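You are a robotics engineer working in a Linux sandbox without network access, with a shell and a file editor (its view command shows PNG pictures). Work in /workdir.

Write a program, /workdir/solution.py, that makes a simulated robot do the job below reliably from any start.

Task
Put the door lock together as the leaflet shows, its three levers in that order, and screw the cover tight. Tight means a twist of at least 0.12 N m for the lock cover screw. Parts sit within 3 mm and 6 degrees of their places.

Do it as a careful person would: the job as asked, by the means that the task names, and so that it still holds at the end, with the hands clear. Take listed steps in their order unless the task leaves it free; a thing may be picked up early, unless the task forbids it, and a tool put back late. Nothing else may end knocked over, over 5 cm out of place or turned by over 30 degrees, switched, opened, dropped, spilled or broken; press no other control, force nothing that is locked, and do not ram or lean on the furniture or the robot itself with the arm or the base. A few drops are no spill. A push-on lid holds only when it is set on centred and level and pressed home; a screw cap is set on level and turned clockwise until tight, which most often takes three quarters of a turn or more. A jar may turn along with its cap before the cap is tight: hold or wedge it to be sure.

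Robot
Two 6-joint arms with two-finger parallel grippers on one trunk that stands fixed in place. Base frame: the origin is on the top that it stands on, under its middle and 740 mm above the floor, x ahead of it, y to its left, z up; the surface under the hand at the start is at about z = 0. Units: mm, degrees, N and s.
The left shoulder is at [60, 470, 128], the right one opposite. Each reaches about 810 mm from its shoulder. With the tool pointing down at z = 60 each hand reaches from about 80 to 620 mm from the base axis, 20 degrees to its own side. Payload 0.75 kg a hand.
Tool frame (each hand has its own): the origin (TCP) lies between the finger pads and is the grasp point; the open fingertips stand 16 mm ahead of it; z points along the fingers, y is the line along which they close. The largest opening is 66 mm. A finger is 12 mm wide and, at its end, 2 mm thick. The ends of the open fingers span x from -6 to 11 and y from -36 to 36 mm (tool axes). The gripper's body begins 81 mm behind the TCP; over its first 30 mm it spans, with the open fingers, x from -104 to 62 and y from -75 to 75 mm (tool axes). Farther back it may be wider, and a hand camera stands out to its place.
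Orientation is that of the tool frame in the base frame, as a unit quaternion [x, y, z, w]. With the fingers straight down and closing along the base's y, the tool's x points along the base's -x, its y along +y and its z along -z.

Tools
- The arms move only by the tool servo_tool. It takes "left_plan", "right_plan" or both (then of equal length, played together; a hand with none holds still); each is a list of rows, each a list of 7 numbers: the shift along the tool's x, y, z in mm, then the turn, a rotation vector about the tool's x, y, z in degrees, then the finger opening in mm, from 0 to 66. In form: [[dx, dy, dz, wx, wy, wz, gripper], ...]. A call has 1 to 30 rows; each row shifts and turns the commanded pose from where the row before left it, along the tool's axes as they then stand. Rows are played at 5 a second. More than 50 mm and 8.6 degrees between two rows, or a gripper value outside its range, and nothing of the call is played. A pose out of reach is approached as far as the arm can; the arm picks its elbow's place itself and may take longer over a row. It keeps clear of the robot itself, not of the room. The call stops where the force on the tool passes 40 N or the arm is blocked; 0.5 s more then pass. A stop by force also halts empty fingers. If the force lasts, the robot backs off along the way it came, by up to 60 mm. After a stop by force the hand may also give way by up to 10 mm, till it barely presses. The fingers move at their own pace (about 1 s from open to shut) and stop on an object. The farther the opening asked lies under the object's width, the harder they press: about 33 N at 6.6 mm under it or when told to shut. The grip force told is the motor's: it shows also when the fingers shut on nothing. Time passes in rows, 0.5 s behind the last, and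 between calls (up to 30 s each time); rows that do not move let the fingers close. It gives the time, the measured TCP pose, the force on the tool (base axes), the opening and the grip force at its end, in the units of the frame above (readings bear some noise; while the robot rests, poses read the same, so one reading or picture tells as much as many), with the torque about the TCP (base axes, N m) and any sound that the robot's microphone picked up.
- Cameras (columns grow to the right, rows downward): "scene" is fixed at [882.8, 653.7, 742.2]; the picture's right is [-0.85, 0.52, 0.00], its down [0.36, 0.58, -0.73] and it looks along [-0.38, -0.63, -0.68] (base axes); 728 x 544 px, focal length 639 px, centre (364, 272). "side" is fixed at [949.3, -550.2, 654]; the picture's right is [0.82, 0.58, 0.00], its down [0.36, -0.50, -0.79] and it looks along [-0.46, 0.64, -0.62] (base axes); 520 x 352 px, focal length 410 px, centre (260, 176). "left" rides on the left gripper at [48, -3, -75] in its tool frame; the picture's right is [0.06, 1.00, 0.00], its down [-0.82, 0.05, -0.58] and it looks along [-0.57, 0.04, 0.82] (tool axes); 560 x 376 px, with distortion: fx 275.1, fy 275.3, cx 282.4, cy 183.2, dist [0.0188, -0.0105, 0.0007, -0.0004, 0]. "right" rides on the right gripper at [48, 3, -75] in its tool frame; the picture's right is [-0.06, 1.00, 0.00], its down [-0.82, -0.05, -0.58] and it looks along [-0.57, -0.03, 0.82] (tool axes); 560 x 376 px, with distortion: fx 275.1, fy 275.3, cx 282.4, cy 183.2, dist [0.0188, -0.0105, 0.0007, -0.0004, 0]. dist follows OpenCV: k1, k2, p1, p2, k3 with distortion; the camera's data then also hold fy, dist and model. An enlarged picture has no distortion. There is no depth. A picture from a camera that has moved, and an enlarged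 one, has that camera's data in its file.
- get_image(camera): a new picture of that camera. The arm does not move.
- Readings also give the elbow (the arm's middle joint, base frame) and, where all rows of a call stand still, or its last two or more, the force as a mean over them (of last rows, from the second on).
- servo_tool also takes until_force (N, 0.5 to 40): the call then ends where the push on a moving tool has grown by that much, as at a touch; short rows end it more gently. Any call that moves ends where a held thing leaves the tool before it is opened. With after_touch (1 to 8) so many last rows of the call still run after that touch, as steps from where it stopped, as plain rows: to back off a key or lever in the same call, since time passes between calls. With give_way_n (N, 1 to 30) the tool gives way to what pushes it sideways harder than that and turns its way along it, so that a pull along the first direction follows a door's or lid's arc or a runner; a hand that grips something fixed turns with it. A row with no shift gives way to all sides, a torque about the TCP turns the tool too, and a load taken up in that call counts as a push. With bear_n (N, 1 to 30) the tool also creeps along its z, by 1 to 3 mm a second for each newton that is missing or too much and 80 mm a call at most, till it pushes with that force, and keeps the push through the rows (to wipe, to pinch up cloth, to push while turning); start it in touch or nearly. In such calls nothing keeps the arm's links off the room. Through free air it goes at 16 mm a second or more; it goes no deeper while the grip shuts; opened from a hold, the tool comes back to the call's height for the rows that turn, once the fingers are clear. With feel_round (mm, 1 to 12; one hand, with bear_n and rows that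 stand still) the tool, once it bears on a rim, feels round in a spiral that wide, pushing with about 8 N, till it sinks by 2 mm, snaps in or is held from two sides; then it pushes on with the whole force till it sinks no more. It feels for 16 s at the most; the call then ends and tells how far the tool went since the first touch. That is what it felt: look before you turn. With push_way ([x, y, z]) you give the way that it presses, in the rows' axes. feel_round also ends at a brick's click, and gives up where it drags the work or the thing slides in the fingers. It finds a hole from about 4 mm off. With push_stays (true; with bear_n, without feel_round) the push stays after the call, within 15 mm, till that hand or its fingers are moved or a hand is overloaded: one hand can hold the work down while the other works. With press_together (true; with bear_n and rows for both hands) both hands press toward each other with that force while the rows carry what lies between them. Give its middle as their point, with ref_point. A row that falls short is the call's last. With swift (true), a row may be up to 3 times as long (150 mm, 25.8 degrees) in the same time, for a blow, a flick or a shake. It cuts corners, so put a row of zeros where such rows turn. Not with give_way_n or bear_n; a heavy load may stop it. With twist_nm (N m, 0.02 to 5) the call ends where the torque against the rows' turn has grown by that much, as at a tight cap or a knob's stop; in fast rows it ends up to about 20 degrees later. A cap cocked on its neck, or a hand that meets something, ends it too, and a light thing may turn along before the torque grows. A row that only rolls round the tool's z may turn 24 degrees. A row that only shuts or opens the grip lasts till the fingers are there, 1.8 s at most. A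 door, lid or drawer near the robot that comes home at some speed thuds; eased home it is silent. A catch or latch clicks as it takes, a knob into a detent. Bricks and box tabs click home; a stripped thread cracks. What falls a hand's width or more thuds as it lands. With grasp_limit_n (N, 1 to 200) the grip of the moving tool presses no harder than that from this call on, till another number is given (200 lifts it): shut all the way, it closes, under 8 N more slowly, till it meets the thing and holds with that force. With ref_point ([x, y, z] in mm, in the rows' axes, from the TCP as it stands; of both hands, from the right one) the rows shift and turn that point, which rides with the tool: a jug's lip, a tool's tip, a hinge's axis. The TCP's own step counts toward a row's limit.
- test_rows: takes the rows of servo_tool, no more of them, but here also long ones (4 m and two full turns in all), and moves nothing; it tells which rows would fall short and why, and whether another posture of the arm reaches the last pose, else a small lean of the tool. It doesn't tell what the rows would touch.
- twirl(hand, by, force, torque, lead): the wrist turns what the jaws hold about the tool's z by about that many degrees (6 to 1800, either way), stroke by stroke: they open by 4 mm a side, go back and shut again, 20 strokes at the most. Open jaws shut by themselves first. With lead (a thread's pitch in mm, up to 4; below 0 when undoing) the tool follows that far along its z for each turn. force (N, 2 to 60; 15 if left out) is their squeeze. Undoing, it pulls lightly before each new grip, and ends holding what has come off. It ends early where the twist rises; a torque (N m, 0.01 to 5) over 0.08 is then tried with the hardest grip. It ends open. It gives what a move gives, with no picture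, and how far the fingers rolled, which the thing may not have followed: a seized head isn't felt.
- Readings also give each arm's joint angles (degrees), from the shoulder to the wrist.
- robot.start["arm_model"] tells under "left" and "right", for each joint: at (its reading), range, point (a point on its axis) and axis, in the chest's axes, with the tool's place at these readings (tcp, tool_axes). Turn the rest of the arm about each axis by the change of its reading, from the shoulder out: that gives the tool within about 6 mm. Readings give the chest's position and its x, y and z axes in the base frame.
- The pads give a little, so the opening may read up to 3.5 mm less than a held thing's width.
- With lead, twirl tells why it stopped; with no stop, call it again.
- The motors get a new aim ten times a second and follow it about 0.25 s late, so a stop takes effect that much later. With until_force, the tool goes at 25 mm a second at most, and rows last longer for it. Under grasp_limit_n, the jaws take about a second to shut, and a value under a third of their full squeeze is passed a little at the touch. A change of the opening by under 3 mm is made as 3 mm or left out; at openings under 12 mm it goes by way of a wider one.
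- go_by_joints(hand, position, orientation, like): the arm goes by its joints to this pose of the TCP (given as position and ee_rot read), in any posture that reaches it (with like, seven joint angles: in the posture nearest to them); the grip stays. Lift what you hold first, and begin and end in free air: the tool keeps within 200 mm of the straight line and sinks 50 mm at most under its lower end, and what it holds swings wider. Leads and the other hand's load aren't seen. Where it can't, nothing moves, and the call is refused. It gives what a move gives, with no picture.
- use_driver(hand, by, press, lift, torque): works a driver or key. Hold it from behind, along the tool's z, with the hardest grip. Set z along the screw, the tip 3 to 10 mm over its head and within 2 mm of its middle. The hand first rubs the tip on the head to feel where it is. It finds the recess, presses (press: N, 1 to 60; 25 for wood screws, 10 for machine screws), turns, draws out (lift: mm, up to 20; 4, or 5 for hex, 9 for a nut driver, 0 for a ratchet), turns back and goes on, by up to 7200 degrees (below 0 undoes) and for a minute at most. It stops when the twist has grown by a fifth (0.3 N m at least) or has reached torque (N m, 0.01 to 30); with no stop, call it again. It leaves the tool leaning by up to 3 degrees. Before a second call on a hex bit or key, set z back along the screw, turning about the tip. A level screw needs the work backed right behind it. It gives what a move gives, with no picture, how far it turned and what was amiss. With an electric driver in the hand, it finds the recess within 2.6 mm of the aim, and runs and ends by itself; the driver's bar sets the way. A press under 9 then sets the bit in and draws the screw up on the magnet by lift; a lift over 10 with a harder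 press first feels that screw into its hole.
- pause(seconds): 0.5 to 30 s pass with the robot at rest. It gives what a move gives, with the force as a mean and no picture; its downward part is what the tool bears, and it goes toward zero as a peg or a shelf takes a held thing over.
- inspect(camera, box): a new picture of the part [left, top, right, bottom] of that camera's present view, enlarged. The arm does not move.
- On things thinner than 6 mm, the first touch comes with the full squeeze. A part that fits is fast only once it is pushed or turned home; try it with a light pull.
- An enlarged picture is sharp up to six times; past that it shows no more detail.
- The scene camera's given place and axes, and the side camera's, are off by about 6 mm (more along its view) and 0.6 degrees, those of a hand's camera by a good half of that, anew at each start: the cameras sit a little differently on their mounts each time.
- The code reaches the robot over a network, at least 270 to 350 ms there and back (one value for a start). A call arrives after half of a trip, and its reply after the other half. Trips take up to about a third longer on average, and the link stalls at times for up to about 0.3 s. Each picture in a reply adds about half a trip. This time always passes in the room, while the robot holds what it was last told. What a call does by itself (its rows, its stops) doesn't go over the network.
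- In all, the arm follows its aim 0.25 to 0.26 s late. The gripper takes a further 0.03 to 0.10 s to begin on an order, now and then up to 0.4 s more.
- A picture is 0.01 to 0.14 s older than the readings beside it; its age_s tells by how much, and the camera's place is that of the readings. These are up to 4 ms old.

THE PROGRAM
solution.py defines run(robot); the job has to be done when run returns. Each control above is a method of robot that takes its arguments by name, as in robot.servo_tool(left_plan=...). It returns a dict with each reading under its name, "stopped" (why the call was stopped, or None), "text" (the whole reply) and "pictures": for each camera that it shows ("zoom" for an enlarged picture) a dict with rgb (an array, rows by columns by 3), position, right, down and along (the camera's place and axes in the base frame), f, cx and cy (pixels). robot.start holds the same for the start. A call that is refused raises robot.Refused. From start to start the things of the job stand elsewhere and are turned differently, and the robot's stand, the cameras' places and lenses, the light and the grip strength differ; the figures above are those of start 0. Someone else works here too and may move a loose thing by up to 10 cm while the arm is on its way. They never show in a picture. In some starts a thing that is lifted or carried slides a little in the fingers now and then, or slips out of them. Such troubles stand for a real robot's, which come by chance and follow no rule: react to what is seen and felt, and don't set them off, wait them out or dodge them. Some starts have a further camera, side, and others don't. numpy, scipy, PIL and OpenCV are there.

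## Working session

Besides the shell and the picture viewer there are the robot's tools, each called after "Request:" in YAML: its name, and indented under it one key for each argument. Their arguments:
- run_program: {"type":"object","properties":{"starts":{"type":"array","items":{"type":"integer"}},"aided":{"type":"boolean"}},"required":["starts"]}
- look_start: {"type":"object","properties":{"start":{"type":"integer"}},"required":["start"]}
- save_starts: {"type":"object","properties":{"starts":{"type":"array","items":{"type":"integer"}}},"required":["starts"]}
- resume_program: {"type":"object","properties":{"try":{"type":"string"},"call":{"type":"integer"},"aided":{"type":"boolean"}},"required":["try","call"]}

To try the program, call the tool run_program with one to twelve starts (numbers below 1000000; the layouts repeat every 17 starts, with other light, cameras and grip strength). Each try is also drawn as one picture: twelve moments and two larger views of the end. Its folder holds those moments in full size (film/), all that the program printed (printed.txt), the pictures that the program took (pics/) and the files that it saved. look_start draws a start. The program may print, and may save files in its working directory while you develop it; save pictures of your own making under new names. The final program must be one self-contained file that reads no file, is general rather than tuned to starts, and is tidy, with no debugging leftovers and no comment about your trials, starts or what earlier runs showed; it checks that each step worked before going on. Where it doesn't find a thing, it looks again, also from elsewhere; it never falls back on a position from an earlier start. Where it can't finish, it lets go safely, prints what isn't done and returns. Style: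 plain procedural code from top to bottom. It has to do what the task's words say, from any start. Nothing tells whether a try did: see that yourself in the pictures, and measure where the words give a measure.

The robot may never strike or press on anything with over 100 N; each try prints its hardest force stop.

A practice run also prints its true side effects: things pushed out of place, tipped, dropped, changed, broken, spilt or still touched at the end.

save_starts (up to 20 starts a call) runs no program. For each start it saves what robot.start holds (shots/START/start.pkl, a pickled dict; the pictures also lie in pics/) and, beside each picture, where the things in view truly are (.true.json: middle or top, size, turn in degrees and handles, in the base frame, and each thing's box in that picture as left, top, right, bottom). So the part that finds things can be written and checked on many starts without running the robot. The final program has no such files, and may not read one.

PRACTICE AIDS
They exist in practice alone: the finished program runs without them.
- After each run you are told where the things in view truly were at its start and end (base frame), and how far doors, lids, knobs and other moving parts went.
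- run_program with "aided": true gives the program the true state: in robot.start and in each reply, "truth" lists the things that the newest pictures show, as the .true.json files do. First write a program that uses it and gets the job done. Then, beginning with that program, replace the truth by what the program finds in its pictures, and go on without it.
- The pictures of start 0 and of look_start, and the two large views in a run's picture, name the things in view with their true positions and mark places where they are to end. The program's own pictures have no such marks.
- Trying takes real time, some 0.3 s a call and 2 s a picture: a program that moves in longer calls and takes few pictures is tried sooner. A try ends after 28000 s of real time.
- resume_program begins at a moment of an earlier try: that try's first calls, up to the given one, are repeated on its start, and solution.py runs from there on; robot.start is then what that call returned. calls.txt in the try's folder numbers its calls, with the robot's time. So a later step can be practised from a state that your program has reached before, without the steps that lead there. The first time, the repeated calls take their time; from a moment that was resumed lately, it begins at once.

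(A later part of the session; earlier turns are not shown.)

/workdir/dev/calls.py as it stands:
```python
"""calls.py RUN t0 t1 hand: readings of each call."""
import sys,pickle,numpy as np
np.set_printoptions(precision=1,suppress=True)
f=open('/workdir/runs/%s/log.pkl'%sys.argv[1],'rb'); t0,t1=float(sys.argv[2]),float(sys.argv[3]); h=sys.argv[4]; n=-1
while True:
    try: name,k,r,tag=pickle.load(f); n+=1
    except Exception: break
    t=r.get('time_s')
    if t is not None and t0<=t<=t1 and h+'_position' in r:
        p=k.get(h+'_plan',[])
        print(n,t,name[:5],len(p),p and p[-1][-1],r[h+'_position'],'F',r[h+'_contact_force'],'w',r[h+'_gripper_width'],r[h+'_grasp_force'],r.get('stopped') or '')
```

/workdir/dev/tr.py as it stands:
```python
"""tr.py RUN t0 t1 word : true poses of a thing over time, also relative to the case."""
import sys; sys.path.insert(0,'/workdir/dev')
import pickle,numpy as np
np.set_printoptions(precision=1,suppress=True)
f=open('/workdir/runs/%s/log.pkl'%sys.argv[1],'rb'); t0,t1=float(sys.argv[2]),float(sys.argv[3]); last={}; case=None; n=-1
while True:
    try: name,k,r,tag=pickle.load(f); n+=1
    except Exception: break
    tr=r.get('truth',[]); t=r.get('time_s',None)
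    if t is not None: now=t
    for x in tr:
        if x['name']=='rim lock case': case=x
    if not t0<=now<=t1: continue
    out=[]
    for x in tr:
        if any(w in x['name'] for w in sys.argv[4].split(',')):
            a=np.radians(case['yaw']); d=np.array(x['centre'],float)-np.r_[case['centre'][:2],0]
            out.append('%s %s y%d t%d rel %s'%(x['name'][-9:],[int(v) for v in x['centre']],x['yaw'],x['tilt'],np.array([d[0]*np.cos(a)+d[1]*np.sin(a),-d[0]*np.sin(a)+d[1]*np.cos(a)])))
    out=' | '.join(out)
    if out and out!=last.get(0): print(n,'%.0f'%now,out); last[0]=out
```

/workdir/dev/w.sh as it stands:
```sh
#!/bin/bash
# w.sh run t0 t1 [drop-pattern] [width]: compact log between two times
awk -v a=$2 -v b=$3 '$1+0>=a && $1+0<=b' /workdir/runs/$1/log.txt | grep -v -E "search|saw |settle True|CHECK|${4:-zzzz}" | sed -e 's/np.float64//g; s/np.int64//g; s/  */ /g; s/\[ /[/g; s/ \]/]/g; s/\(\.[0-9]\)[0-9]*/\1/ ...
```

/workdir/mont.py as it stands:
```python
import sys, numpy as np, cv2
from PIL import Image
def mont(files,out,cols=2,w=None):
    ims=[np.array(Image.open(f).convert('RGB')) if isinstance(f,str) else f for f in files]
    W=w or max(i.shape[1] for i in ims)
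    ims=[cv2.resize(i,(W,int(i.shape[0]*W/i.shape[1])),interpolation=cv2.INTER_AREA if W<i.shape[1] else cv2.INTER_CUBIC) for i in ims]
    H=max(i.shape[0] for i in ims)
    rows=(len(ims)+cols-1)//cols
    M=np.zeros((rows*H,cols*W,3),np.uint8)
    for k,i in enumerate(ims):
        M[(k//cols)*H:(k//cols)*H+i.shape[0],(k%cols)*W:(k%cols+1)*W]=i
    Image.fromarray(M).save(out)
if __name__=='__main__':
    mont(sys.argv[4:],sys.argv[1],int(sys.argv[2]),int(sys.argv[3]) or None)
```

```bash
cd /workdir && python mont.py m1.png 3 520 runs/029_start7/v111.jpg runs/029_start7/v140.jpg runs/029_start7/v141.jpg runs/029_start7/v139.jpg runs/029_start7/v135.jpg runs/029_start7/v117.jpg; dev/w.sh 029_start13 1080 1260 "sink" | head -70
```

```text
1083 #268 cover left True 
1090 stroke 310 w 8 z 47 [([396, 122, 44], -119, 0)] ([393, 90, 25], -93, 0)
1095 #269 cover left True 
1100 stroke 310 w 8 z 47.3 [([395, 123, 44], -68, 0)] ([392, 91, 25], -93, 0)
1106 #270 cover left True 
1114 stroke 233 w 6.1 z 48.3 [([394, 124, 44], -92, 0)] ([390, 92, 25], -92, 0)
1125 #271 case left True 
1125 #272 first screw left True 
1125 #273 case scene True 
1125 #274 first screw scene True 
1125 #275 case side True 
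1125 #276 first screw side True 
1125 REVIEW first screw True [0 -0 -4.7 0.1 -0.3 -0]
1125 ==== 10 fitting the second screw real 1828
1133 #277 case left True 
1133 #278 tool board left True 
1133 #279 second screw left True 
1133 best_grip left second screw inf
1133 best_grip left second screw inf
1133 best_grip left second screw inf
1133 best_grip left second screw inf
1133 best_grip left second screw ROUGH inf
1133 !! bring_in the second screw offers the left hand no grip
1133 !! fit_part the second screw offers the left hand no grip
1133 !! fit_screw the second screw offers the left hand no grip
1133 LOCATE second screw [449.5 187.8 1.9]
1166 #280 case left True 
1166 #281 tool board left True 
1166 ENTER #282 second screw left [447.2 189.3 8.9 -110.2 75.8]
1171 #283 case left True 
1171 #284 tool board left True 
1171 #285 second screw left True 
1171 best_grip left second screw inf
1171 best_grip left second screw inf
1171 best_grip left second screw inf
1171 best_grip left second screw inf
1171 best_grip left second screw ROUGH 5.2 w 14.7 30 lean 15 [-3.9 -0 8.9]
1207 #286 second screw left True 
1210 #287 second screw left True 
1228 settle False calls 12 [-1 0.9 -2.2 0.1 0.3 0.1]
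1229 !! grasp the fingers did not get hold of the second screw
1229 !! bring_in the fingers did not get hold of the second screw
1229 !! fit_part the fingers did not get hold of the second screw
1229 !! fit_screw the fingers did not get hold of the second screw
1239 #288 case left True 
1239 #289 tool board left True 
1239 #290 second screw left True 
1239 best_grip left second screw inf
1239 best_grip left second screw inf
1239 best_grip left second screw inf
1239 best_grip left second screw inf
1239 best_grip left second screw ROUGH inf
1239 !! bring_in the second screw offers the left hand no grip
1239 !! fit_part the second screw offers the left hand no grip
1239 !! fit_screw the second screw offers the left hand no grip
1239 LOCATE second screw [448.5 188.4 5.4]
```

View /workdir/m1.png

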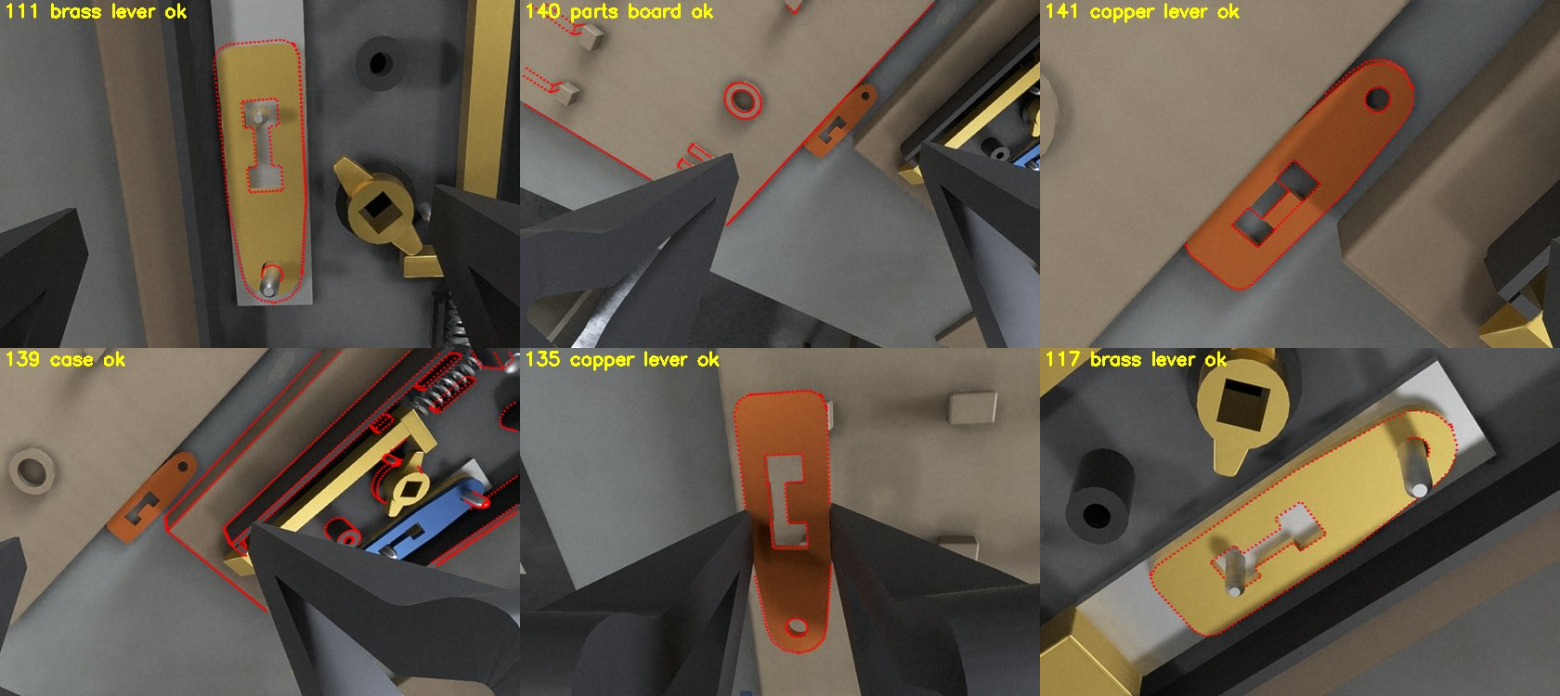

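```bash
cd /workdir && python dev/tr.py 029_start13 0 1400 "cover screw,cover board" | cut -c1-220 | awk 'NR<6 || NR%8==0' | head -30; dev/w.sh 029_start11 1050 1130 "sink" | head -30; grep -n "second screw" runs/029_start11/log.txt | head -30 | cut -c1-200; python mont.py m1.png 3 520 runs/029_start13/v278.jpg runs/029_start13/v279.jpg runs/029_start13/v287.jpg
```

```text
0 0 ver screw [404, 299, 13] y-161 t75 rel [-287.   -67.2] | ver screw [439, 189, 4] y-121 t76 rel [-172.6  -51.8] | ver board [453, 303, 23] y83 t0 rel [-282.5  -18.2]
87 133 ver screw [404, 299, 13] y-161 t75 rel [-286.9  -66.2] | ver screw [439, 189, 4] y-121 t76 rel [-172.4  -50.8] | ver board [453, 303, 23] y83 t0 rel [-282.3  -17.2]
88 136 ver screw [404, 299, 13] y-161 t75 rel [-295.5  -81.9] | ver screw [439, 189, 4] y-121 t76 rel [-184.9  -48.8] | ver board [453, 303, 23] y83 t0 rel [-298.6  -32.8]
90 139 ver screw [404, 299, 13] y-161 t75 rel [-295.1  -55.7] | ver screw [439, 189, 4] y-121 t76 rel [-184.   -24.6] | ver board [453, 303, 23] y83 t0 rel [-297.4   -6.6]
91 139 ver screw [404, 299, 13] y-161 t75 rel [-294.1  -54.8] | ver screw [439, 189, 4] y-121 t76 rel [-182.9  -23.6] | ver board [453, 303, 23] y83 t0 rel [-296.4   -5.7]
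94 144 ver screw [404, 299, 13] y-161 t75 rel [-294.7  -19.1] | ver screw [439, 189, 4] y-121 t76 rel [-185.3   17.8] | ver board [453, 303, 23] y83 t0 rel [-299.6   29.8]
533 843 ver screw [404, 299, 13] y-161 t75 rel [-257.5  -62. ] | ver screw [439, 189, 4] y-121 t76 rel [-154.3  -10.3] | ver board [453, 303, 23] y83 t0 rel [-269.1  -14.3]
619 958 ver screw [401, 297, 49] y-149 t75 rel [-210.4  -17.1] | ver screw [439, 189, 4] y-121 t76 rel [-106.9   32. ] | ver board [453, 303, 23] y83 t0 rel [-221.8   34. ]
639 984 ver screw [401, 118, 52] y-89 t2 rel [-32.3   1.6] | ver screw [439, 189, 4] y-121 t76 rel [-106.9   32. ] | ver board [453, 303, 23] y83 t0 rel [-221.8   34. ]
704 1090 ver screw [396, 122, 44] y-119 t0 rel [-32.1   1.3] | ver screw [439, 189, 4] y-121 t76 rel [-101.3   40.8] | ver board [453, 303, 23] y83 t0 rel [-215.8   48.8]
1060 #262 case left True 
1060 #263 first screw left True 
1060 #264 case scene True 
1060 #265 first screw scene True 
1060 #266 case side True 
1060 #267 first screw side True 
1060 REVIEW first screw True [-0 -0 -4.7 0.1 -0 -0]
1060 ==== 10 fitting the second screw real 2068
1068 #268 tool board left True 
1068 #269 second screw left False share 0.2 len 242
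1068 !! bring_in the second screw is not where it was
1068 !! fit_part the second screw is not where it was
1068 !! fit_screw the second screw is not where it was
1068 LOCATE second screw [427.9 327.2 11]
1071 #270 tool board left True 
60:  17.7     search second screw scene [413. 330.] 2 score 0.86 [418.89 335.56  10.98 -51.01  74.4 ]
61:  17.7   saw second screw scene step [0. 0. 0. 0. 0. 0.] surprise 0 support 0.59
62:  17.7 ENTER #14 second screw scene [418.89 335.56  10.98 -51.01  74.4 ]
117: 126.2   saw second screw left step [-2.14  1.37  3.51  1.03 -0.05  0.11] surprise 1 support 0.29
118: 126.2   observe #23 second screw left True 
868:1060.6 ==== 10 fitting the second screw real 2068
872:1068.5   observe #269 second screw left False share 0.24 len 242
873:1068.5 !! bring_in the second screw is not where it was
874:1068.5 !! fit_part the second screw is not where it was
875:1068.5 !! fit_screw the second screw is not where it was
876:1068.5 LOCATE second screw [427.9  327.24  11.07]
879:1071.1     search second screw left [356. 315.] 2 score 0.21 [355.57 319.4   59.06 -38.41 175.71]
880:1071.1     search second screw left [359. 280.] 2 score 0.09 [363.7  288.18  38.93  50.54 176.36]
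881:1071.1     search second screw left [352. 326.] 2 score 0.18 [355.14 323.34  58.99 175.55 178.77]
882:1071.1     search second screw left [367. 243.] 2 score 0.12 [ 364.66  254.19   39.23 -117.88  172.62]
883:1071.1     search second screw left [482. 330.] 2 score 0.25 [476.8  339.09  20.    -2.08  84.36]
884:1071.1     search second screw left [389. 290.] 2 score 0.17 [384.07 296.37  25.91   1.05  71.17]
885:1071.1     search second screw left [367. 258.] 2 score 0.18 [348.79 266.09  22.45  93.46  81.67]
886:1071.1     search second screw left [395. 256.] 2 score 0.19 [377.52 272.09  27.64  91.77  80.01]
887:1071.1     search second screw left [424. 325.] 2 score 0.31 [419.18 315.72  11.06 173.68  70.94]
888:1071.1     search second screw left [483. 234.] 2 score 0.17 [ 485.39  236.35   18.99 -101.58   83.76]
889:1071.1     search second screw left [424. 325.] 6 score 0.29 [412.79 319.56  28.68 145.39 127.03]
890:1071.1     search second screw left [482. 330.] 6 score 0.27 [483.88 331.78  23.51 -87.24 120.25]
891:1071.1     search second screw left [356. 315.] 6 score 0.27 [355.35 327.36  56.4    0.61 126.94]
892:1084.9     search second screw scene [365. 385.] 2 score 0.12 [381.68 385.43  10.86 -93.48  76.35]
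893:1084.9     search second screw scene [387. 385.] 2 score 0.14 [393.1  385.69  10.85 -93.46  76.13]
894:1084.9     search second screw scene [377. 164.] 2 score 0.13 [393.99 183.58  22.26   1.07  57.11]
895:1084.9     search second screw scene [388. 164.] 2 score 0.11 [390.53 185.69  24.37  -3.26  69.82]
896:1084.9     search second screw scene [379. 301.] 2 score 0.23 [391.3  318.07  46.69 -98.57  69.45]
897:1084.9     search second screw scene [358. 164.] 2 score 0.17 [364.45 183.58  22.38   2.88  57.8 ]
```

View /workdir/m1.png

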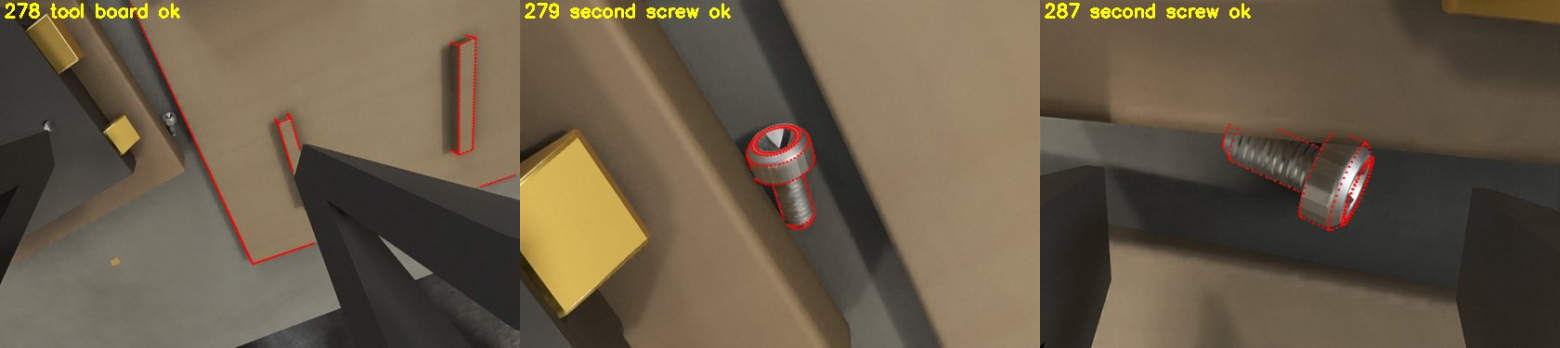

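```bash
cd /workdir && python mont.py m1.png 3 520 runs/029_start11/v014.jpg runs/029_start11/v023.jpg runs/029_start11/v268.jpg runs/029_start11/v269.jpg runs/029_start11/v270.jpg runs/029_start11/v271.jpg; python dev/tr.py 029_start11 0 1200 "cover screw,cover board" | cut -c1-220 | awk 'NR<3 || NR%12==0' | head -12
```

```text
0 0 ver screw [418, 189, 13] y-112 t75 rel [-152.9   25.6] | ver screw [425, 325, 13] y85 t75 rel [-285.1   58.5] | ver board [455, 284, 23] y91 t0 rel [-239.1   80.1]
119 166 ver screw [418, 189, 13] y-112 t75 rel [-147.    49.3] | ver screw [425, 325, 13] y85 t75 rel [-272.4  102.3] | ver board [455, 284, 23] y91 t0 rel [-223.6  116.5]
131 184 ver screw [418, 189, 13] y-112 t75 rel [ -4.4 192. ] | ver screw [425, 325, 13] y85 t75 rel [  0.3 328.1] | ver board [455, 284, 23] y91 t0 rel [ 31.  287.6]
488 731 ver screw [418, 189, 13] y-112 t75 rel [134.7  45.3] | ver screw [425, 325, 13] y85 t75 rel [264.2  87.5] | ver board [455, 284, 23] y91 t0 rel [236.7  44.8]
590 875 ver screw [397, 44, 73] y87 t2 rel [-32.2  -3.3] | ver screw [425, 324, 13] y85 t75 rel [245.9 -45.9] | ver board [456, 283, 23] y91 t0 rel [203.4 -74.7]
675 1001 ver screw [388, 47, 45] y53 t0 rel [-32.    1.6] | ver screw [425, 324, 13] y85 t75 rel [244.3 -40.3] | ver board [456, 283, 23] y91 t0 rel [202.8 -70.6]
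```

View /workdir/m1.png

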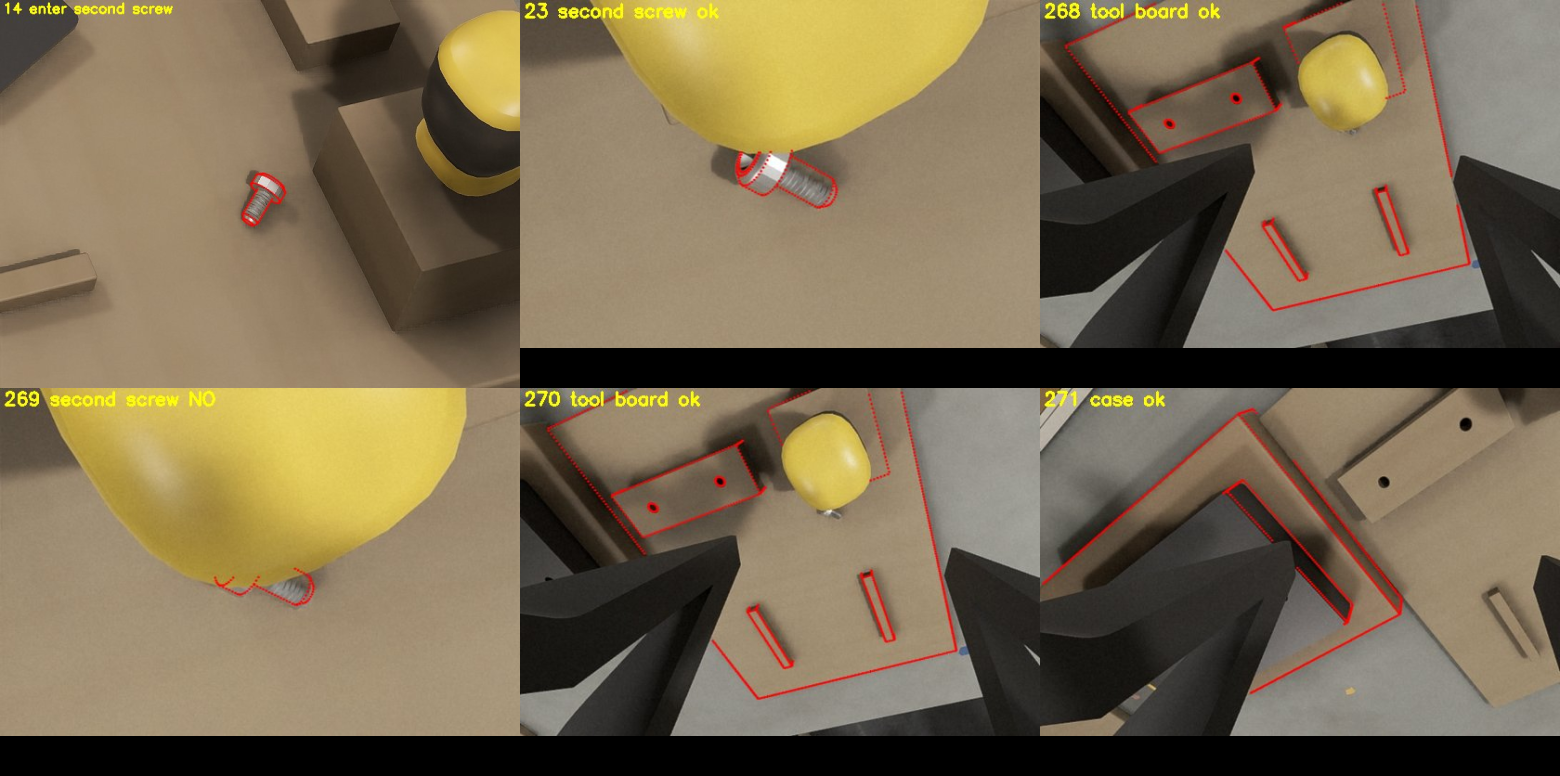

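```bash
cd /workdir && dev/w.sh 029_start8 150 240 "sink" | head -50;  dev/w.sh 029_start8 690 790 "sink" | head -50
```

```text
161 #31 latch right True 
161 best_grip right latch inf
161 best_grip right latch inf
161 best_grip right latch inf
161 best_grip right latch inf
161 best_grip right latch ROUGH 3.2 w 9.6 25 lean 15 [-2.4 0.7 11.6]
169 #32 latch right True 
171 #33 latch right True 
178 !! send the right arm was stopped: stopped in row 2 (right hand): the force on the tool passed its limit at 46 N (the readings
178 !! send the right arm was stopped: stopped in row 2 (right hand): the force on the tool passed its limit at 46 N (the readings
178 !! play the right arm was stopped: stopped in row 2 (right hand): the force on the tool passed its limit at 46 N (the readings
178 !! settle the right arm was stopped: stopped in row 2 (right hand): the force on the tool passed its limit at 46 N (the readin
178 !! bring_in the right arm was stopped: stopped in row 2 (right hand): the force on the tool passed its limit at 46 N (the read
178 !! fit_part the right arm was stopped: stopped in row 2 (right hand): the force on the tool passed its limit at 46 N (the read
189 #34 latch right True 
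189 best_grip right latch inf
189 best_grip right latch inf
189 best_grip right latch inf
189 best_grip right latch inf
189 best_grip right latch ROUGH 3.1 w 10.1 25 lean 15 [-2.6 1 11.1]
197 #35 latch right True 
197 !! bring_in the latch lies otherwise than it seemed
197 !! fit_part the latch lies otherwise than it seemed
203 #36 latch right True 
203 best_grip right latch inf
203 best_grip right latch inf
203 best_grip right latch inf
203 best_grip right latch inf
203 best_grip right latch ROUGH 3.3 w 9.9 25 lean 15 [-2.7 0.6 9.1]
211 #37 latch right True 
214 #38 latch right True 
223 !! send the right arm was stopped: stopped in row 2 (right hand): the force on the tool passed its limit at 42 N (the readings
223 !! send the right arm was stopped: stopped in row 2 (right hand): the force on the tool passed its limit at 42 N (the readings
223 !! play the right arm was stopped: stopped in row 2 (right hand): the force on the tool passed its limit at 42 N (the readings
223 !! settle the right arm was stopped: stopped in row 2 (right hand): the force on the tool passed its limit at 42 N (the readin
223 !! bring_in the right arm was stopped: stopped in row 2 (right hand): the force on the tool passed its limit at 42 N (the read
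223 !! fit_part the right arm was stopped: stopped in row 2 (right hand): the force on the tool passed its limit at 42 N (the read
234 #39 latch right True 
234 best_grip right latch inf
234 best_grip right latch inf
234 best_grip right latch inf
234 best_grip right latch inf
234 best_grip right latch ROUGH 2.5 w 8.9 24 lean 15 [-2.9 0.2 10.3]
690 #147 case left True 
702 grasp left [497.3 25.3 32.3] F [4.7 -4.5 0.1] M [0.1 0.1 -0] w 2.9 32.6 None
704 drag step [-5.4 24.5 -0.2] case [425.1 12.6 8.3] F [6.7 -10.1 0.3]
704 #148 case scene True 
706 drag step [-1.3 14 -1.8] case [423.3 26.7 8] F [5.4 -11. -0.4]
706 #149 case scene True 
708 drag step [6.9 21.8 -1.9] case [430.7 48 8.3] F [6.4 -9.8 0.2]
708 #150 case scene True 
711 drag step [0.6 25.4 2.7] case [431.3 73.2 8.4] F [5.3 -9.3 0.5]
711 #151 case scene True 
713 drag step [-0.1 22.6 0.2] case [431 95.3 8.8] F [4.2 -9.3 -1.1]
713 #152 case scene True 
716 drag step [1.9 27.9 -1.4] case [432.8 123.5 8.6] F [6.2 -7.1 1.1]
716 #153 case scene True 
718 drag step [-14.8 28.2 2.3] case [418.4 150.3 9.8] F [9. -6.4 0.]
718 #154 case scene True 
720 drag step [-6.6 5.6 -3.2] case [410.6 157.4 8.5] F [7.5 -5.1 0.]
720 #155 case scene True 
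725 #156 case left True 
725 DRAGGED [410.5 158.7 7.5]
725 #157 case scene True 
725 #158 tool board scene True 
725 #159 case side True 
725 #160 tool board side True 
734 #161 case left True 
734 #162 latch left True 
734 #163 follower left True 
734 #164 spring left True 
734 #165 copper lever left True 
739 #166 case left True 
739 #167 copper lever left True 
739 LOCATE copper lever [408.9 131.9 37.4]
743 #168 case left True 
743 #169 copper lever left True 
```

```bash
cd /workdir && python mont.py m1.png 3 520 runs/029_start8/v031.jpg runs/029_start8/v033.jpg runs/029_start8/v038.jpg runs/029_start8/v165.jpg runs/029_start8/v167.jpg runs/029_start8/v169.jpg; python dev/calls.py 029_start8 170 179 right | cut -c1-200; python dev/tr.py 029_start8 0 260 "latch bolt,parts,leaflet" | cut -c1-250 | head; dev/w.sh 029_start8 234 300 sink | head -30; grep -E "saw copper" runs/029_start8/log.txt | tail -8 | cut -c1-160
```

```text
111 171.3 servo 4 25.0 [258.7, -178.9, 32.3] F [-0.4, 1.0, 0.5] w 25.3 0.0 
113 173.5 servo 4 25.0 [259.8, -178.5, 21.4] F [-0.3, -3.3, 9.0] w 25.1 0.1 
114 174.8 servo 2 25.0 [260.2, -178.5, 21.1] F [-5.5, -11.3, 23.2] w 24.3 0.1 
115 176.0 servo 2 25.0 [260.4, -178.4, 20.8] F [-7.1, -14.7, 28.2] w 23.7 0.1 
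116 177.2 servo 2 25.0 [261.2, -177.5, 21.1] F [-10.0, -19.6, 28.6] w 23.8 0.0 
117 178.6 servo 2 25.0 [261.2, -176.8, 21.3] F [-1.2, -1.1, 5.4] w 25.2 0.1 stopped in row 2 (right hand): the force on the tool passed its limit at 46 N (the readings are from after the stop); the co
0 0 atch bolt [254, -174, 7] y-102 t0 rel [-207.1 -271.2] | k leaflet [198, 134, 133] y99 t0 rel [-279.1   33.4] | rts board [500, -204, 9] y93 t0 rel [  40.1 -288.3]
1 4 atch bolt [254, -174, 7] y-102 t0 rel [-207.1 -271.2] | rts board [500, -204, 9] y93 t0 rel [  40.1 -288.3] | k leaflet [198, 134, 133] y99 t0 rel [-279.1   33.4]
7 14 atch bolt [254, -174, 7] y-102 t0 rel [-207.1 -271.2] | rts board [500, -204, 9] y93 t0 rel [  40.1 -288.3]
70 79 atch bolt [254, -174, 7] y-102 t0 rel [-207.1 -271.2] | k leaflet [198, 134, 133] y99 t0 rel [-279.1   33.4] | rts board [500, -204, 9] y93 t0 rel [  40.1 -288.3]
74 88 atch bolt [254, -174, 7] y-102 t0 rel [-207.1 -271.2] | rts board [500, -204, 9] y93 t0 rel [  40.1 -288.3]
78 99 atch bolt [254, -174, 7] y-102 t0 rel [-207.1 -271.2] | k leaflet [198, 134, 133] y99 t0 rel [-279.1   33.4] | rts board [500, -204, 9] y93 t0 rel [  40.1 -288.3]
89 132 atch bolt [254, -174, 7] y-102 t0 rel [-206.1 -271.2] | k leaflet [198, 134, 133] y99 t0 rel [-278.1   33.5] | rts board [500, -204, 9] y93 t0 rel [  41.1 -288.2]
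90 134 atch bolt [254, -174, 7] y-102 t0 rel [-233.  -219.5] | k leaflet [198, 134, 133] y99 t0 rel [-262.    92.2] | rts board [500, -204, 9] y93 t0 rel [   9.4 -270.9]
92 137 atch bolt [254, -174, 7] y-102 t0 rel [-228.2 -177.1] | k leaflet [198, 134, 133] y99 t0 rel [-229.9  136. ] | rts board [500, -204, 9] y93 t0 rel [   8.8 -249.3]
94 140 atch bolt [254, -174, 7] y-102 t0 rel [-212.8 -154.6] | k leaflet [198, 134, 133] y99 t0 rel [-219.9  158.4] | rts board [500, -204, 9] y93 t0 rel [  25.5 -222.7]
234 #39 latch right True 
234 best_grip right latch inf
234 best_grip right latch inf
234 best_grip right latch inf
234 best_grip right latch inf
234 best_grip right latch ROUGH 2.5 w 8.9 24 lean 15 [-2.9 0.2 10.3]
242 #40 latch right True 
244 #41 latch right True 
261 settle False calls 12 [-1.5 -0.4 -3.1 -0.2 0.3 0.2]
262 grasp right [265.1 -171.8 3.5] F [-1.3 -10.3 23.2] M [0. -0.1 -0] w 7.2 33.3 None
264 #42 latch right True 
264 seat_plan latch cost inf drop 0 lean 166
264 put_plan latch cost inf False
264 !! bring_in the latch cannot be seated as it lies in the fingers
264 !! fit_part the latch cannot be seated as it lies in the fingers
267 put_plan latch cost inf False
267 PUT DOWN latch [405.2 -409.3 15.3 -105.6 173.5]
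278 LOCATE latch [404.1 -408.4 15.2]
282 ENTER #43 latch right [405 -409.3 0.4 -102.2 1.8]
285 #44 latch right True 
285 best_grip right latch 0.4 w 8.1 23 lean 10 [-3.8 -0. 3.6]
289 #45 latch right True 
292 #46 latch right True 
296 grasp right [407.1 -404 5] F [-0.8 -0.1 1.2] M [-0 0 0] w 7.2 33.2 None
298 #47 latch right True 
298 seat_plan latch cost 0.1 drop 0 lean 10
2326.5   saw copper lever left step [-0.52 -0.41  3.89 -4.91  3.06  2.58] surprise 8 support 0.61
2583.2   saw copper lever left step [-0.47 -0.51  3.7  -5.06  2.88  2.63] surprise 8 support 0.62
2834.8   saw copper lever left step [-0.59 -0.52  3.84 -4.79  2.96  2.61] surprise 8 support 0.61
3085.8   saw copper lever left step [-0.4  -0.58  3.73 -5.06  2.85  2.71] surprise 9 support 0.61
3342.6   saw copper lever left step [-0.61 -0.51  3.82 -4.37  2.98  2.7 ] surprise 8 support 0.61
3598.2   saw copper lever left step [-0.56 -0.44  3.97 -4.69  2.97  2.63] surprise 8 support 0.61
3845.9   saw copper lever left step [-0.72 -0.6   3.89 -4.19  2.93  2.73] surprise 8 support 0.60
4097.5   saw copper lever left step [-0.56 -0.54  3.88 -4.63  2.89  2.75] surprise 8 support 0.60
```

View /workdir/m1.png

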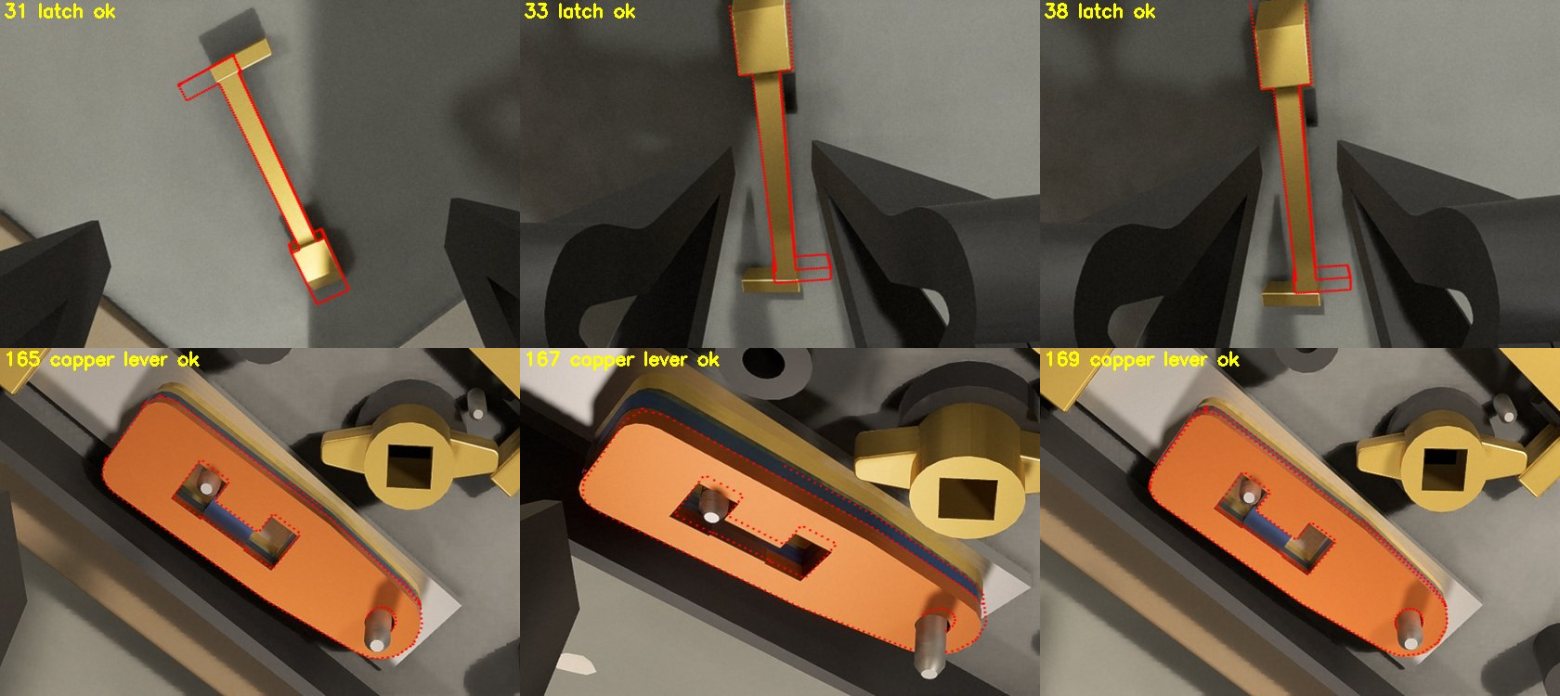

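```bash
cd /workdir && dev/w.sh 029_start15 715 1060 "sink|#.*True" | head -70; python dev/tr.py 029_start15 700 1060 "rim lock,follower,cover board" | cut -c1-250 | awk 'NR%4==1' | head -20
```

```text
720 REVIEW copper lever True [0 -0.8 0.4 -0 -0.2 0.5]
720 ==== 8 fitting the cover real 1055
720 best_grip left case 4 w 3 12 lean 30 [71.5 26.5 33.9]
720 best_grip right case 3.8 w 3 12 lean 20 [2.3 45.5 33.4]
737 DRAG left case [424.6 -52.8 7.9] -> [384.6 79.1 85.9] 13
743 #143 case left False share 0.4 len 3454
743 !! drag_case the case is not where it was
743 !! fit_part the case is not where it was
743 LOCATE case [424.6 -52.8 0.1]
754 ENTER #144 case right [425.1 -53.3 0 7.7 0]
754 best_grip left case 4 w 3 12 lean 30 [71.5 26.5 33.9]
754 best_grip right case 3.8 w 3 12 lean 20 [2.3 45.5 33.4]
766 DRAG left case [425.1 -53.3 7.7] -> [385.1 78.6 85.7] 13
772 #145 case left False share 0.4 len 3340
772 !! drag_case the case is not where it was
772 !! fit_part the case is not where it was
772 LOCATE case [425.1 -53.3 0]
783 ENTER #146 case right [424.6 -52.6 0 7.6 0]
783 best_grip left case 4 w 3 12 lean 30 [71.5 26.5 33.9]
783 best_grip right case 3.8 w 3 12 lean 20 [2.3 45.5 33.4]
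795 DRAG left case [424.6 -52.6 7.6] -> [384.6 79.3 85.6] 13
801 #147 case left False share 0.4 len 3427
801 !! drag_case the case is not where it was
801 !! fit_part the case is not where it was
801 LOCATE case [424.6 -52.6 0]
812 ENTER #148 case right [425.5 -52.9 0 7.6 0]
812 best_grip left case 4 w 3 12 lean 30 [71.5 26.5 33.9]
812 best_grip right case 3.8 w 3 12 lean 20 [2.3 45.5 33.4]
823 DRAG left case [425.5 -52.9 7.6] -> [385.5 79 85.6] 13
829 #149 case left False share 0.4 len 3332
829 !! drag_case the case is not where it was
829 !! fit_part the case is not where it was
829 LOCATE case [425.5 -52.9 0]
840 ENTER #150 case right [425.1 -53.2 0 7.7 0]
840 best_grip left case 4 w 3 12 lean 30 [71.5 26.5 33.9]
840 best_grip right case 3.8 w 3 12 lean 20 [2.3 45.5 33.4]
852 DRAG left case [425.1 -53.2 7.7] -> [385.1 78.7 85.7] 13
884 !! send the left arm was stopped: stopped in row 3 (left hand): the force on the tool passed its limit at 40 N (the readings a
884 !! send the left arm was stopped: stopped in row 3 (left hand): the force on the tool passed its limit at 40 N (the readings a
884 !! play the left arm was stopped: stopped in row 3 (left hand): the force on the tool passed its limit at 40 N (the readings a
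884 !! settle the left arm was stopped: stopped in row 3 (left hand): the force on the tool passed its limit at 40 N (the readings
884 !! drag_case the left arm was stopped: stopped in row 3 (left hand): the force on the tool passed its limit at 40 N (the readi
884 !! fit_part the left arm was stopped: stopped in row 3 (left hand): the force on the tool passed its limit at 40 N (the readin
889 best_grip left case 4.1 w 3 12 lean 30 [71.5 26.5 33.9]
889 best_grip right case 3.7 w 3 12 lean 20 [2.3 45.5 33.4]
889 DRAG left case [424.1 -56 7.6] -> [384.1 75.9 85.6] 13
912 settle False calls 12 [-1.3 0.2 -3.2 0.2 0.1 -0]
913 grasp left [488.6 -22.4 37] F [-0.1 1.7 10.2] M [0 0.2 -0.1] w 2.9 23.2 None
916 drag step [-10.8 34.3 16.7] case [425.5 -38.9 24.4] F [5.9 -6.4 3.1]
919 drag step [-7.2 20.3 14.2] case [428.3 -26.5 36.7] F [3.9 -8. 5.]
922 drag step [-5.5 18.6 11.9] case [429.1 -14 43.2] F [2.7 -10.8 5.]
924 drag step [-1.1 21.2 10] case [434 2.2 49.3] F [3. -10. 6.7]
927 drag step [-16.4 35.7 14] case [433.3 31.5 62.3] F [4.9 -9.3 5.6]
931 drag step [-34.7 27.2 9.8] case [413.5 56 74.5] F [7.8 -12. 8.6]
936 DRAGGED [429.1 62.8 83.6]
936 best_grip left case 0.9 w 3 12 lean 0 [-0. 45.5 33.]
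936 best_grip right case 1.3 w 3 12 lean 20 [2.3 45.5 33.4]
936 DRAG left case [421.8 57.1 82.5] -> [391.8 69.1 82.5] 3
964 settle False calls 12 [-0.6 0 -2.8 0.1 0.2 0]
965 grasp left [373.8 62.3 36.2] F [-0.6 2.2 14.2] M [0.2 0.2 -0] w 2.9 22.7 None
967 drag step [-14.7 12.6 0.8] case [406.8 70.8 83.4] F [11.3 -10. 4.1]
970 drag step [-5.3 2.5 -0.6] case [401.3 72.4 82.9] F [11.6 -5.6 13.3]
972 drag step [-0 0.1 1] case [401.4 72.4 83.1] F [13.2 -3.9 13.5]
974 drag step [-0.2 0.2 0.7] case [401.1 72.4 82.9] F [16.4 -4.9 16.2]
977 drag step [-0.3 0.2 0.9] case [400.8 72.7 83.2] F [16.9 -3.9 17.2]
979 drag step [-8. 0.9 1.5] case [392.8 74.3 84.1] F [16.5 -2.5 20.9]
981 drag step [-0.1 -0 -4.8] case [392.4 73. 83] F [10. 4.6 25.2]
987 DRAGGED [392.2 77.2 87.9]
999 LOCATE follower [391.1 79 27.8]
1004 ENTER #191 follower left [389.9 80.1 31 -55.9 0.5]
477 700 lock case [423, -47, 25] y8 t0 rel [0. 0.] |  follower [425, -44, 36] y-134 t0 rel [2.4 2.7] | ver board [479, 298, 23] y93 t0 rel [103.5 333.8]
594 925 lock case [430, 7, 25] y49 t0 rel [0. 0.] |  follower [430, 10, 36] y-95 t0 rel [2.3 2. ] | ver board [479, 298, 23] y93 t0 rel [251.8 153.9]
625 966 lock case [420, 63, 25] y83 t0 rel [0. 0.] |  follower [418, 64, 36] y-61 t0 rel [0.7 2.1] | ver board [479, 298, 23] y93 t0 rel [240.4 -29.9]
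634 977 lock case [399, 77, 25] y83 t0 rel [0. 0.] |  follower [397, 79, 36] y-61 t0 rel [1.7 2.2] | ver board [479, 298, 23] y93 t0 rel [229.1 -52.5]
```

```bash
cd /workdir && python mont.py m1.png 3 520 runs/029_start15/v143.jpg runs/029_start15/v151.jpg runs/029_start15/v152.jpg runs/029_start15/v187.jpg runs/029_start15/v189.jpg runs/029_start15/v191.jpg; python dev/calls.py 029_start15 858 885 left | cut -c1-100; dev/w.sh 029_start15 987 1100 "sink" | head -50
```

```text
546 858.6 servo 25 66.0 [497.3, -4.5, 92.1] F [-6.0, 4.1, -0.3] w 66.1 0.2 
548 861.0 servo 4 12.0 [498.2, -3.6, 62.4] F [2.7, -0.7, 8.0] w 11.9 0.5 
549 862.2 servo 2 12.0 [498.6, -4.3, 62.3] F [0.3, 0.1, 7.4] w 11.6 0.1 
550 863.4 servo 2 12.0 [497.9, -4.0, 62.4] F [-3.9, 4.8, 3.3] w 11.3 0.1 
551 864.7 servo 2 12.0 [498.2, -4.4, 62.3] F [1.1, 1.3, 8.8] w 11.9 0.9 
552 865.9 servo 2 12.0 [497.9, -4.6, 62.4] F [-0.9, 3.2, 6.5] w 11.0 0.0 
554 868.5 servo 4 12.0 [499.7, -7.5, 62.5] F [-0.9, 3.6, 15.3] w 11.9 0.7 
555 870.0 servo 3 12.0 [500.2, -8.5, 62.4] F [-1.4, 3.1, 18.5] w 11.6 0.2 
556 871.4 servo 3 12.0 [500.0, -8.6, 62.4] F [-2.8, 4.7, 17.8] w 11.3 0.1 
557 872.8 servo 3 12.0 [500.3, -8.5, 62.4] F [-2.0, 4.6, 23.4] w 11.9 0.7 
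558 874.2 servo 3 12.0 [500.3, -8.8, 62.4] F [-3.1, 5.0, 25.6] w 11.9 0.6 
559 875.7 servo 3 12.0 [500.1, -8.7, 62.4] F [-1.2, 2.6, 26.3] w 11.6 0.0 
560 877.1 servo 3 12.0 [500.1, -8.6, 62.4] F [0.9, 2.7, 30.0] w 11.6 0.1 
561 878.6 servo 3 12.0 [500.2, -8.6, 62.3] F [2.5, 1.8, 34.7] w 11.9 0.7 
562 880.0 servo 3 12.0 [500.1, -8.7, 62.4] F [-4.3, 7.6, 33.0] w 11.6 0.1 
563 881.5 servo 3 12.0 [500.2, -8.6, 62.4] F [-0.6, 6.2, 37.3] w 11.9 0.5 
564 882.9 servo 3 12.0 [499.9, -8.8, 62.5] F [-6.6, 8.8, 31.5] w 11.0 0.0 
565 884.6 servo 3 12.0 [501.0, -9.3, 62.3] F [3.9, -3.2, 1.9] w 11.6 0.3 stopped in row 3 (left hand
987 #175 case left True 
987 DRAGGED [392.2 77.2 87.9]
987 #176 case scene True 
987 #177 tool board scene True 
987 #178 case side True 
987 #179 tool board side True 
994 #180 case left True 
994 #181 latch left True 
994 #182 follower left True 
994 #183 spring left True 
994 #184 copper lever left True 
999 #185 case left True 
999 #186 latch left True 
999 #187 follower left True 
999 #188 copper lever left True 
999 LOCATE follower [391.1 79 27.8]
1004 #189 case left True 
1004 #190 follower left True 
1004 ENTER #191 follower left [389.9 80.1 31 -55.9 0.5]
1008 #192 case left True 
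1008 #193 follower left True 
1008 best_grip left follower 0 w 16.1 31 lean 1 [0. 0. 8.]
1011 #194 follower left True 
1014 #195 follower left True 
1032 settle False calls 12 [0.3 1.4 -4 0.4 0.3 0.3]
1033 !! grasp the fingers did not get hold of the follower
1033 !! bring_in the fingers did not get hold of the follower
1033 !! fit_part the fingers did not get hold of the follower
1033 !! check_inside the fingers did not get hold of the follower
1033 !! fit_part the fingers did not get hold of the follower
1040 #196 case left True 
1040 #197 latch left True 
1040 #198 spring left True 
1040 #199 copper lever left True 
1044 #200 case left True 
1044 #201 latch left True 
1049 #202 case left True 
1049 #203 follower left True 
1049 best_grip left follower 0 w 16.1 31 lean 1 [-0. -0. 8.]
1055 #204 follower left True 
1058 #205 follower left True 
1065 !! grasp the fingers did not get hold of the follower
1065 !! bring_in the fingers did not get hold of the follower
1065 !! fit_part the fingers did not get hold of the follower
1065 !! check_inside the fingers did not get hold of the follower
1065 !! fit_part the fingers did not get hold of the follower
1075 #206 case left True 
1075 #207 latch left True 
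1075 #208 spring left True 
1075 #209 copper lever left True 
```

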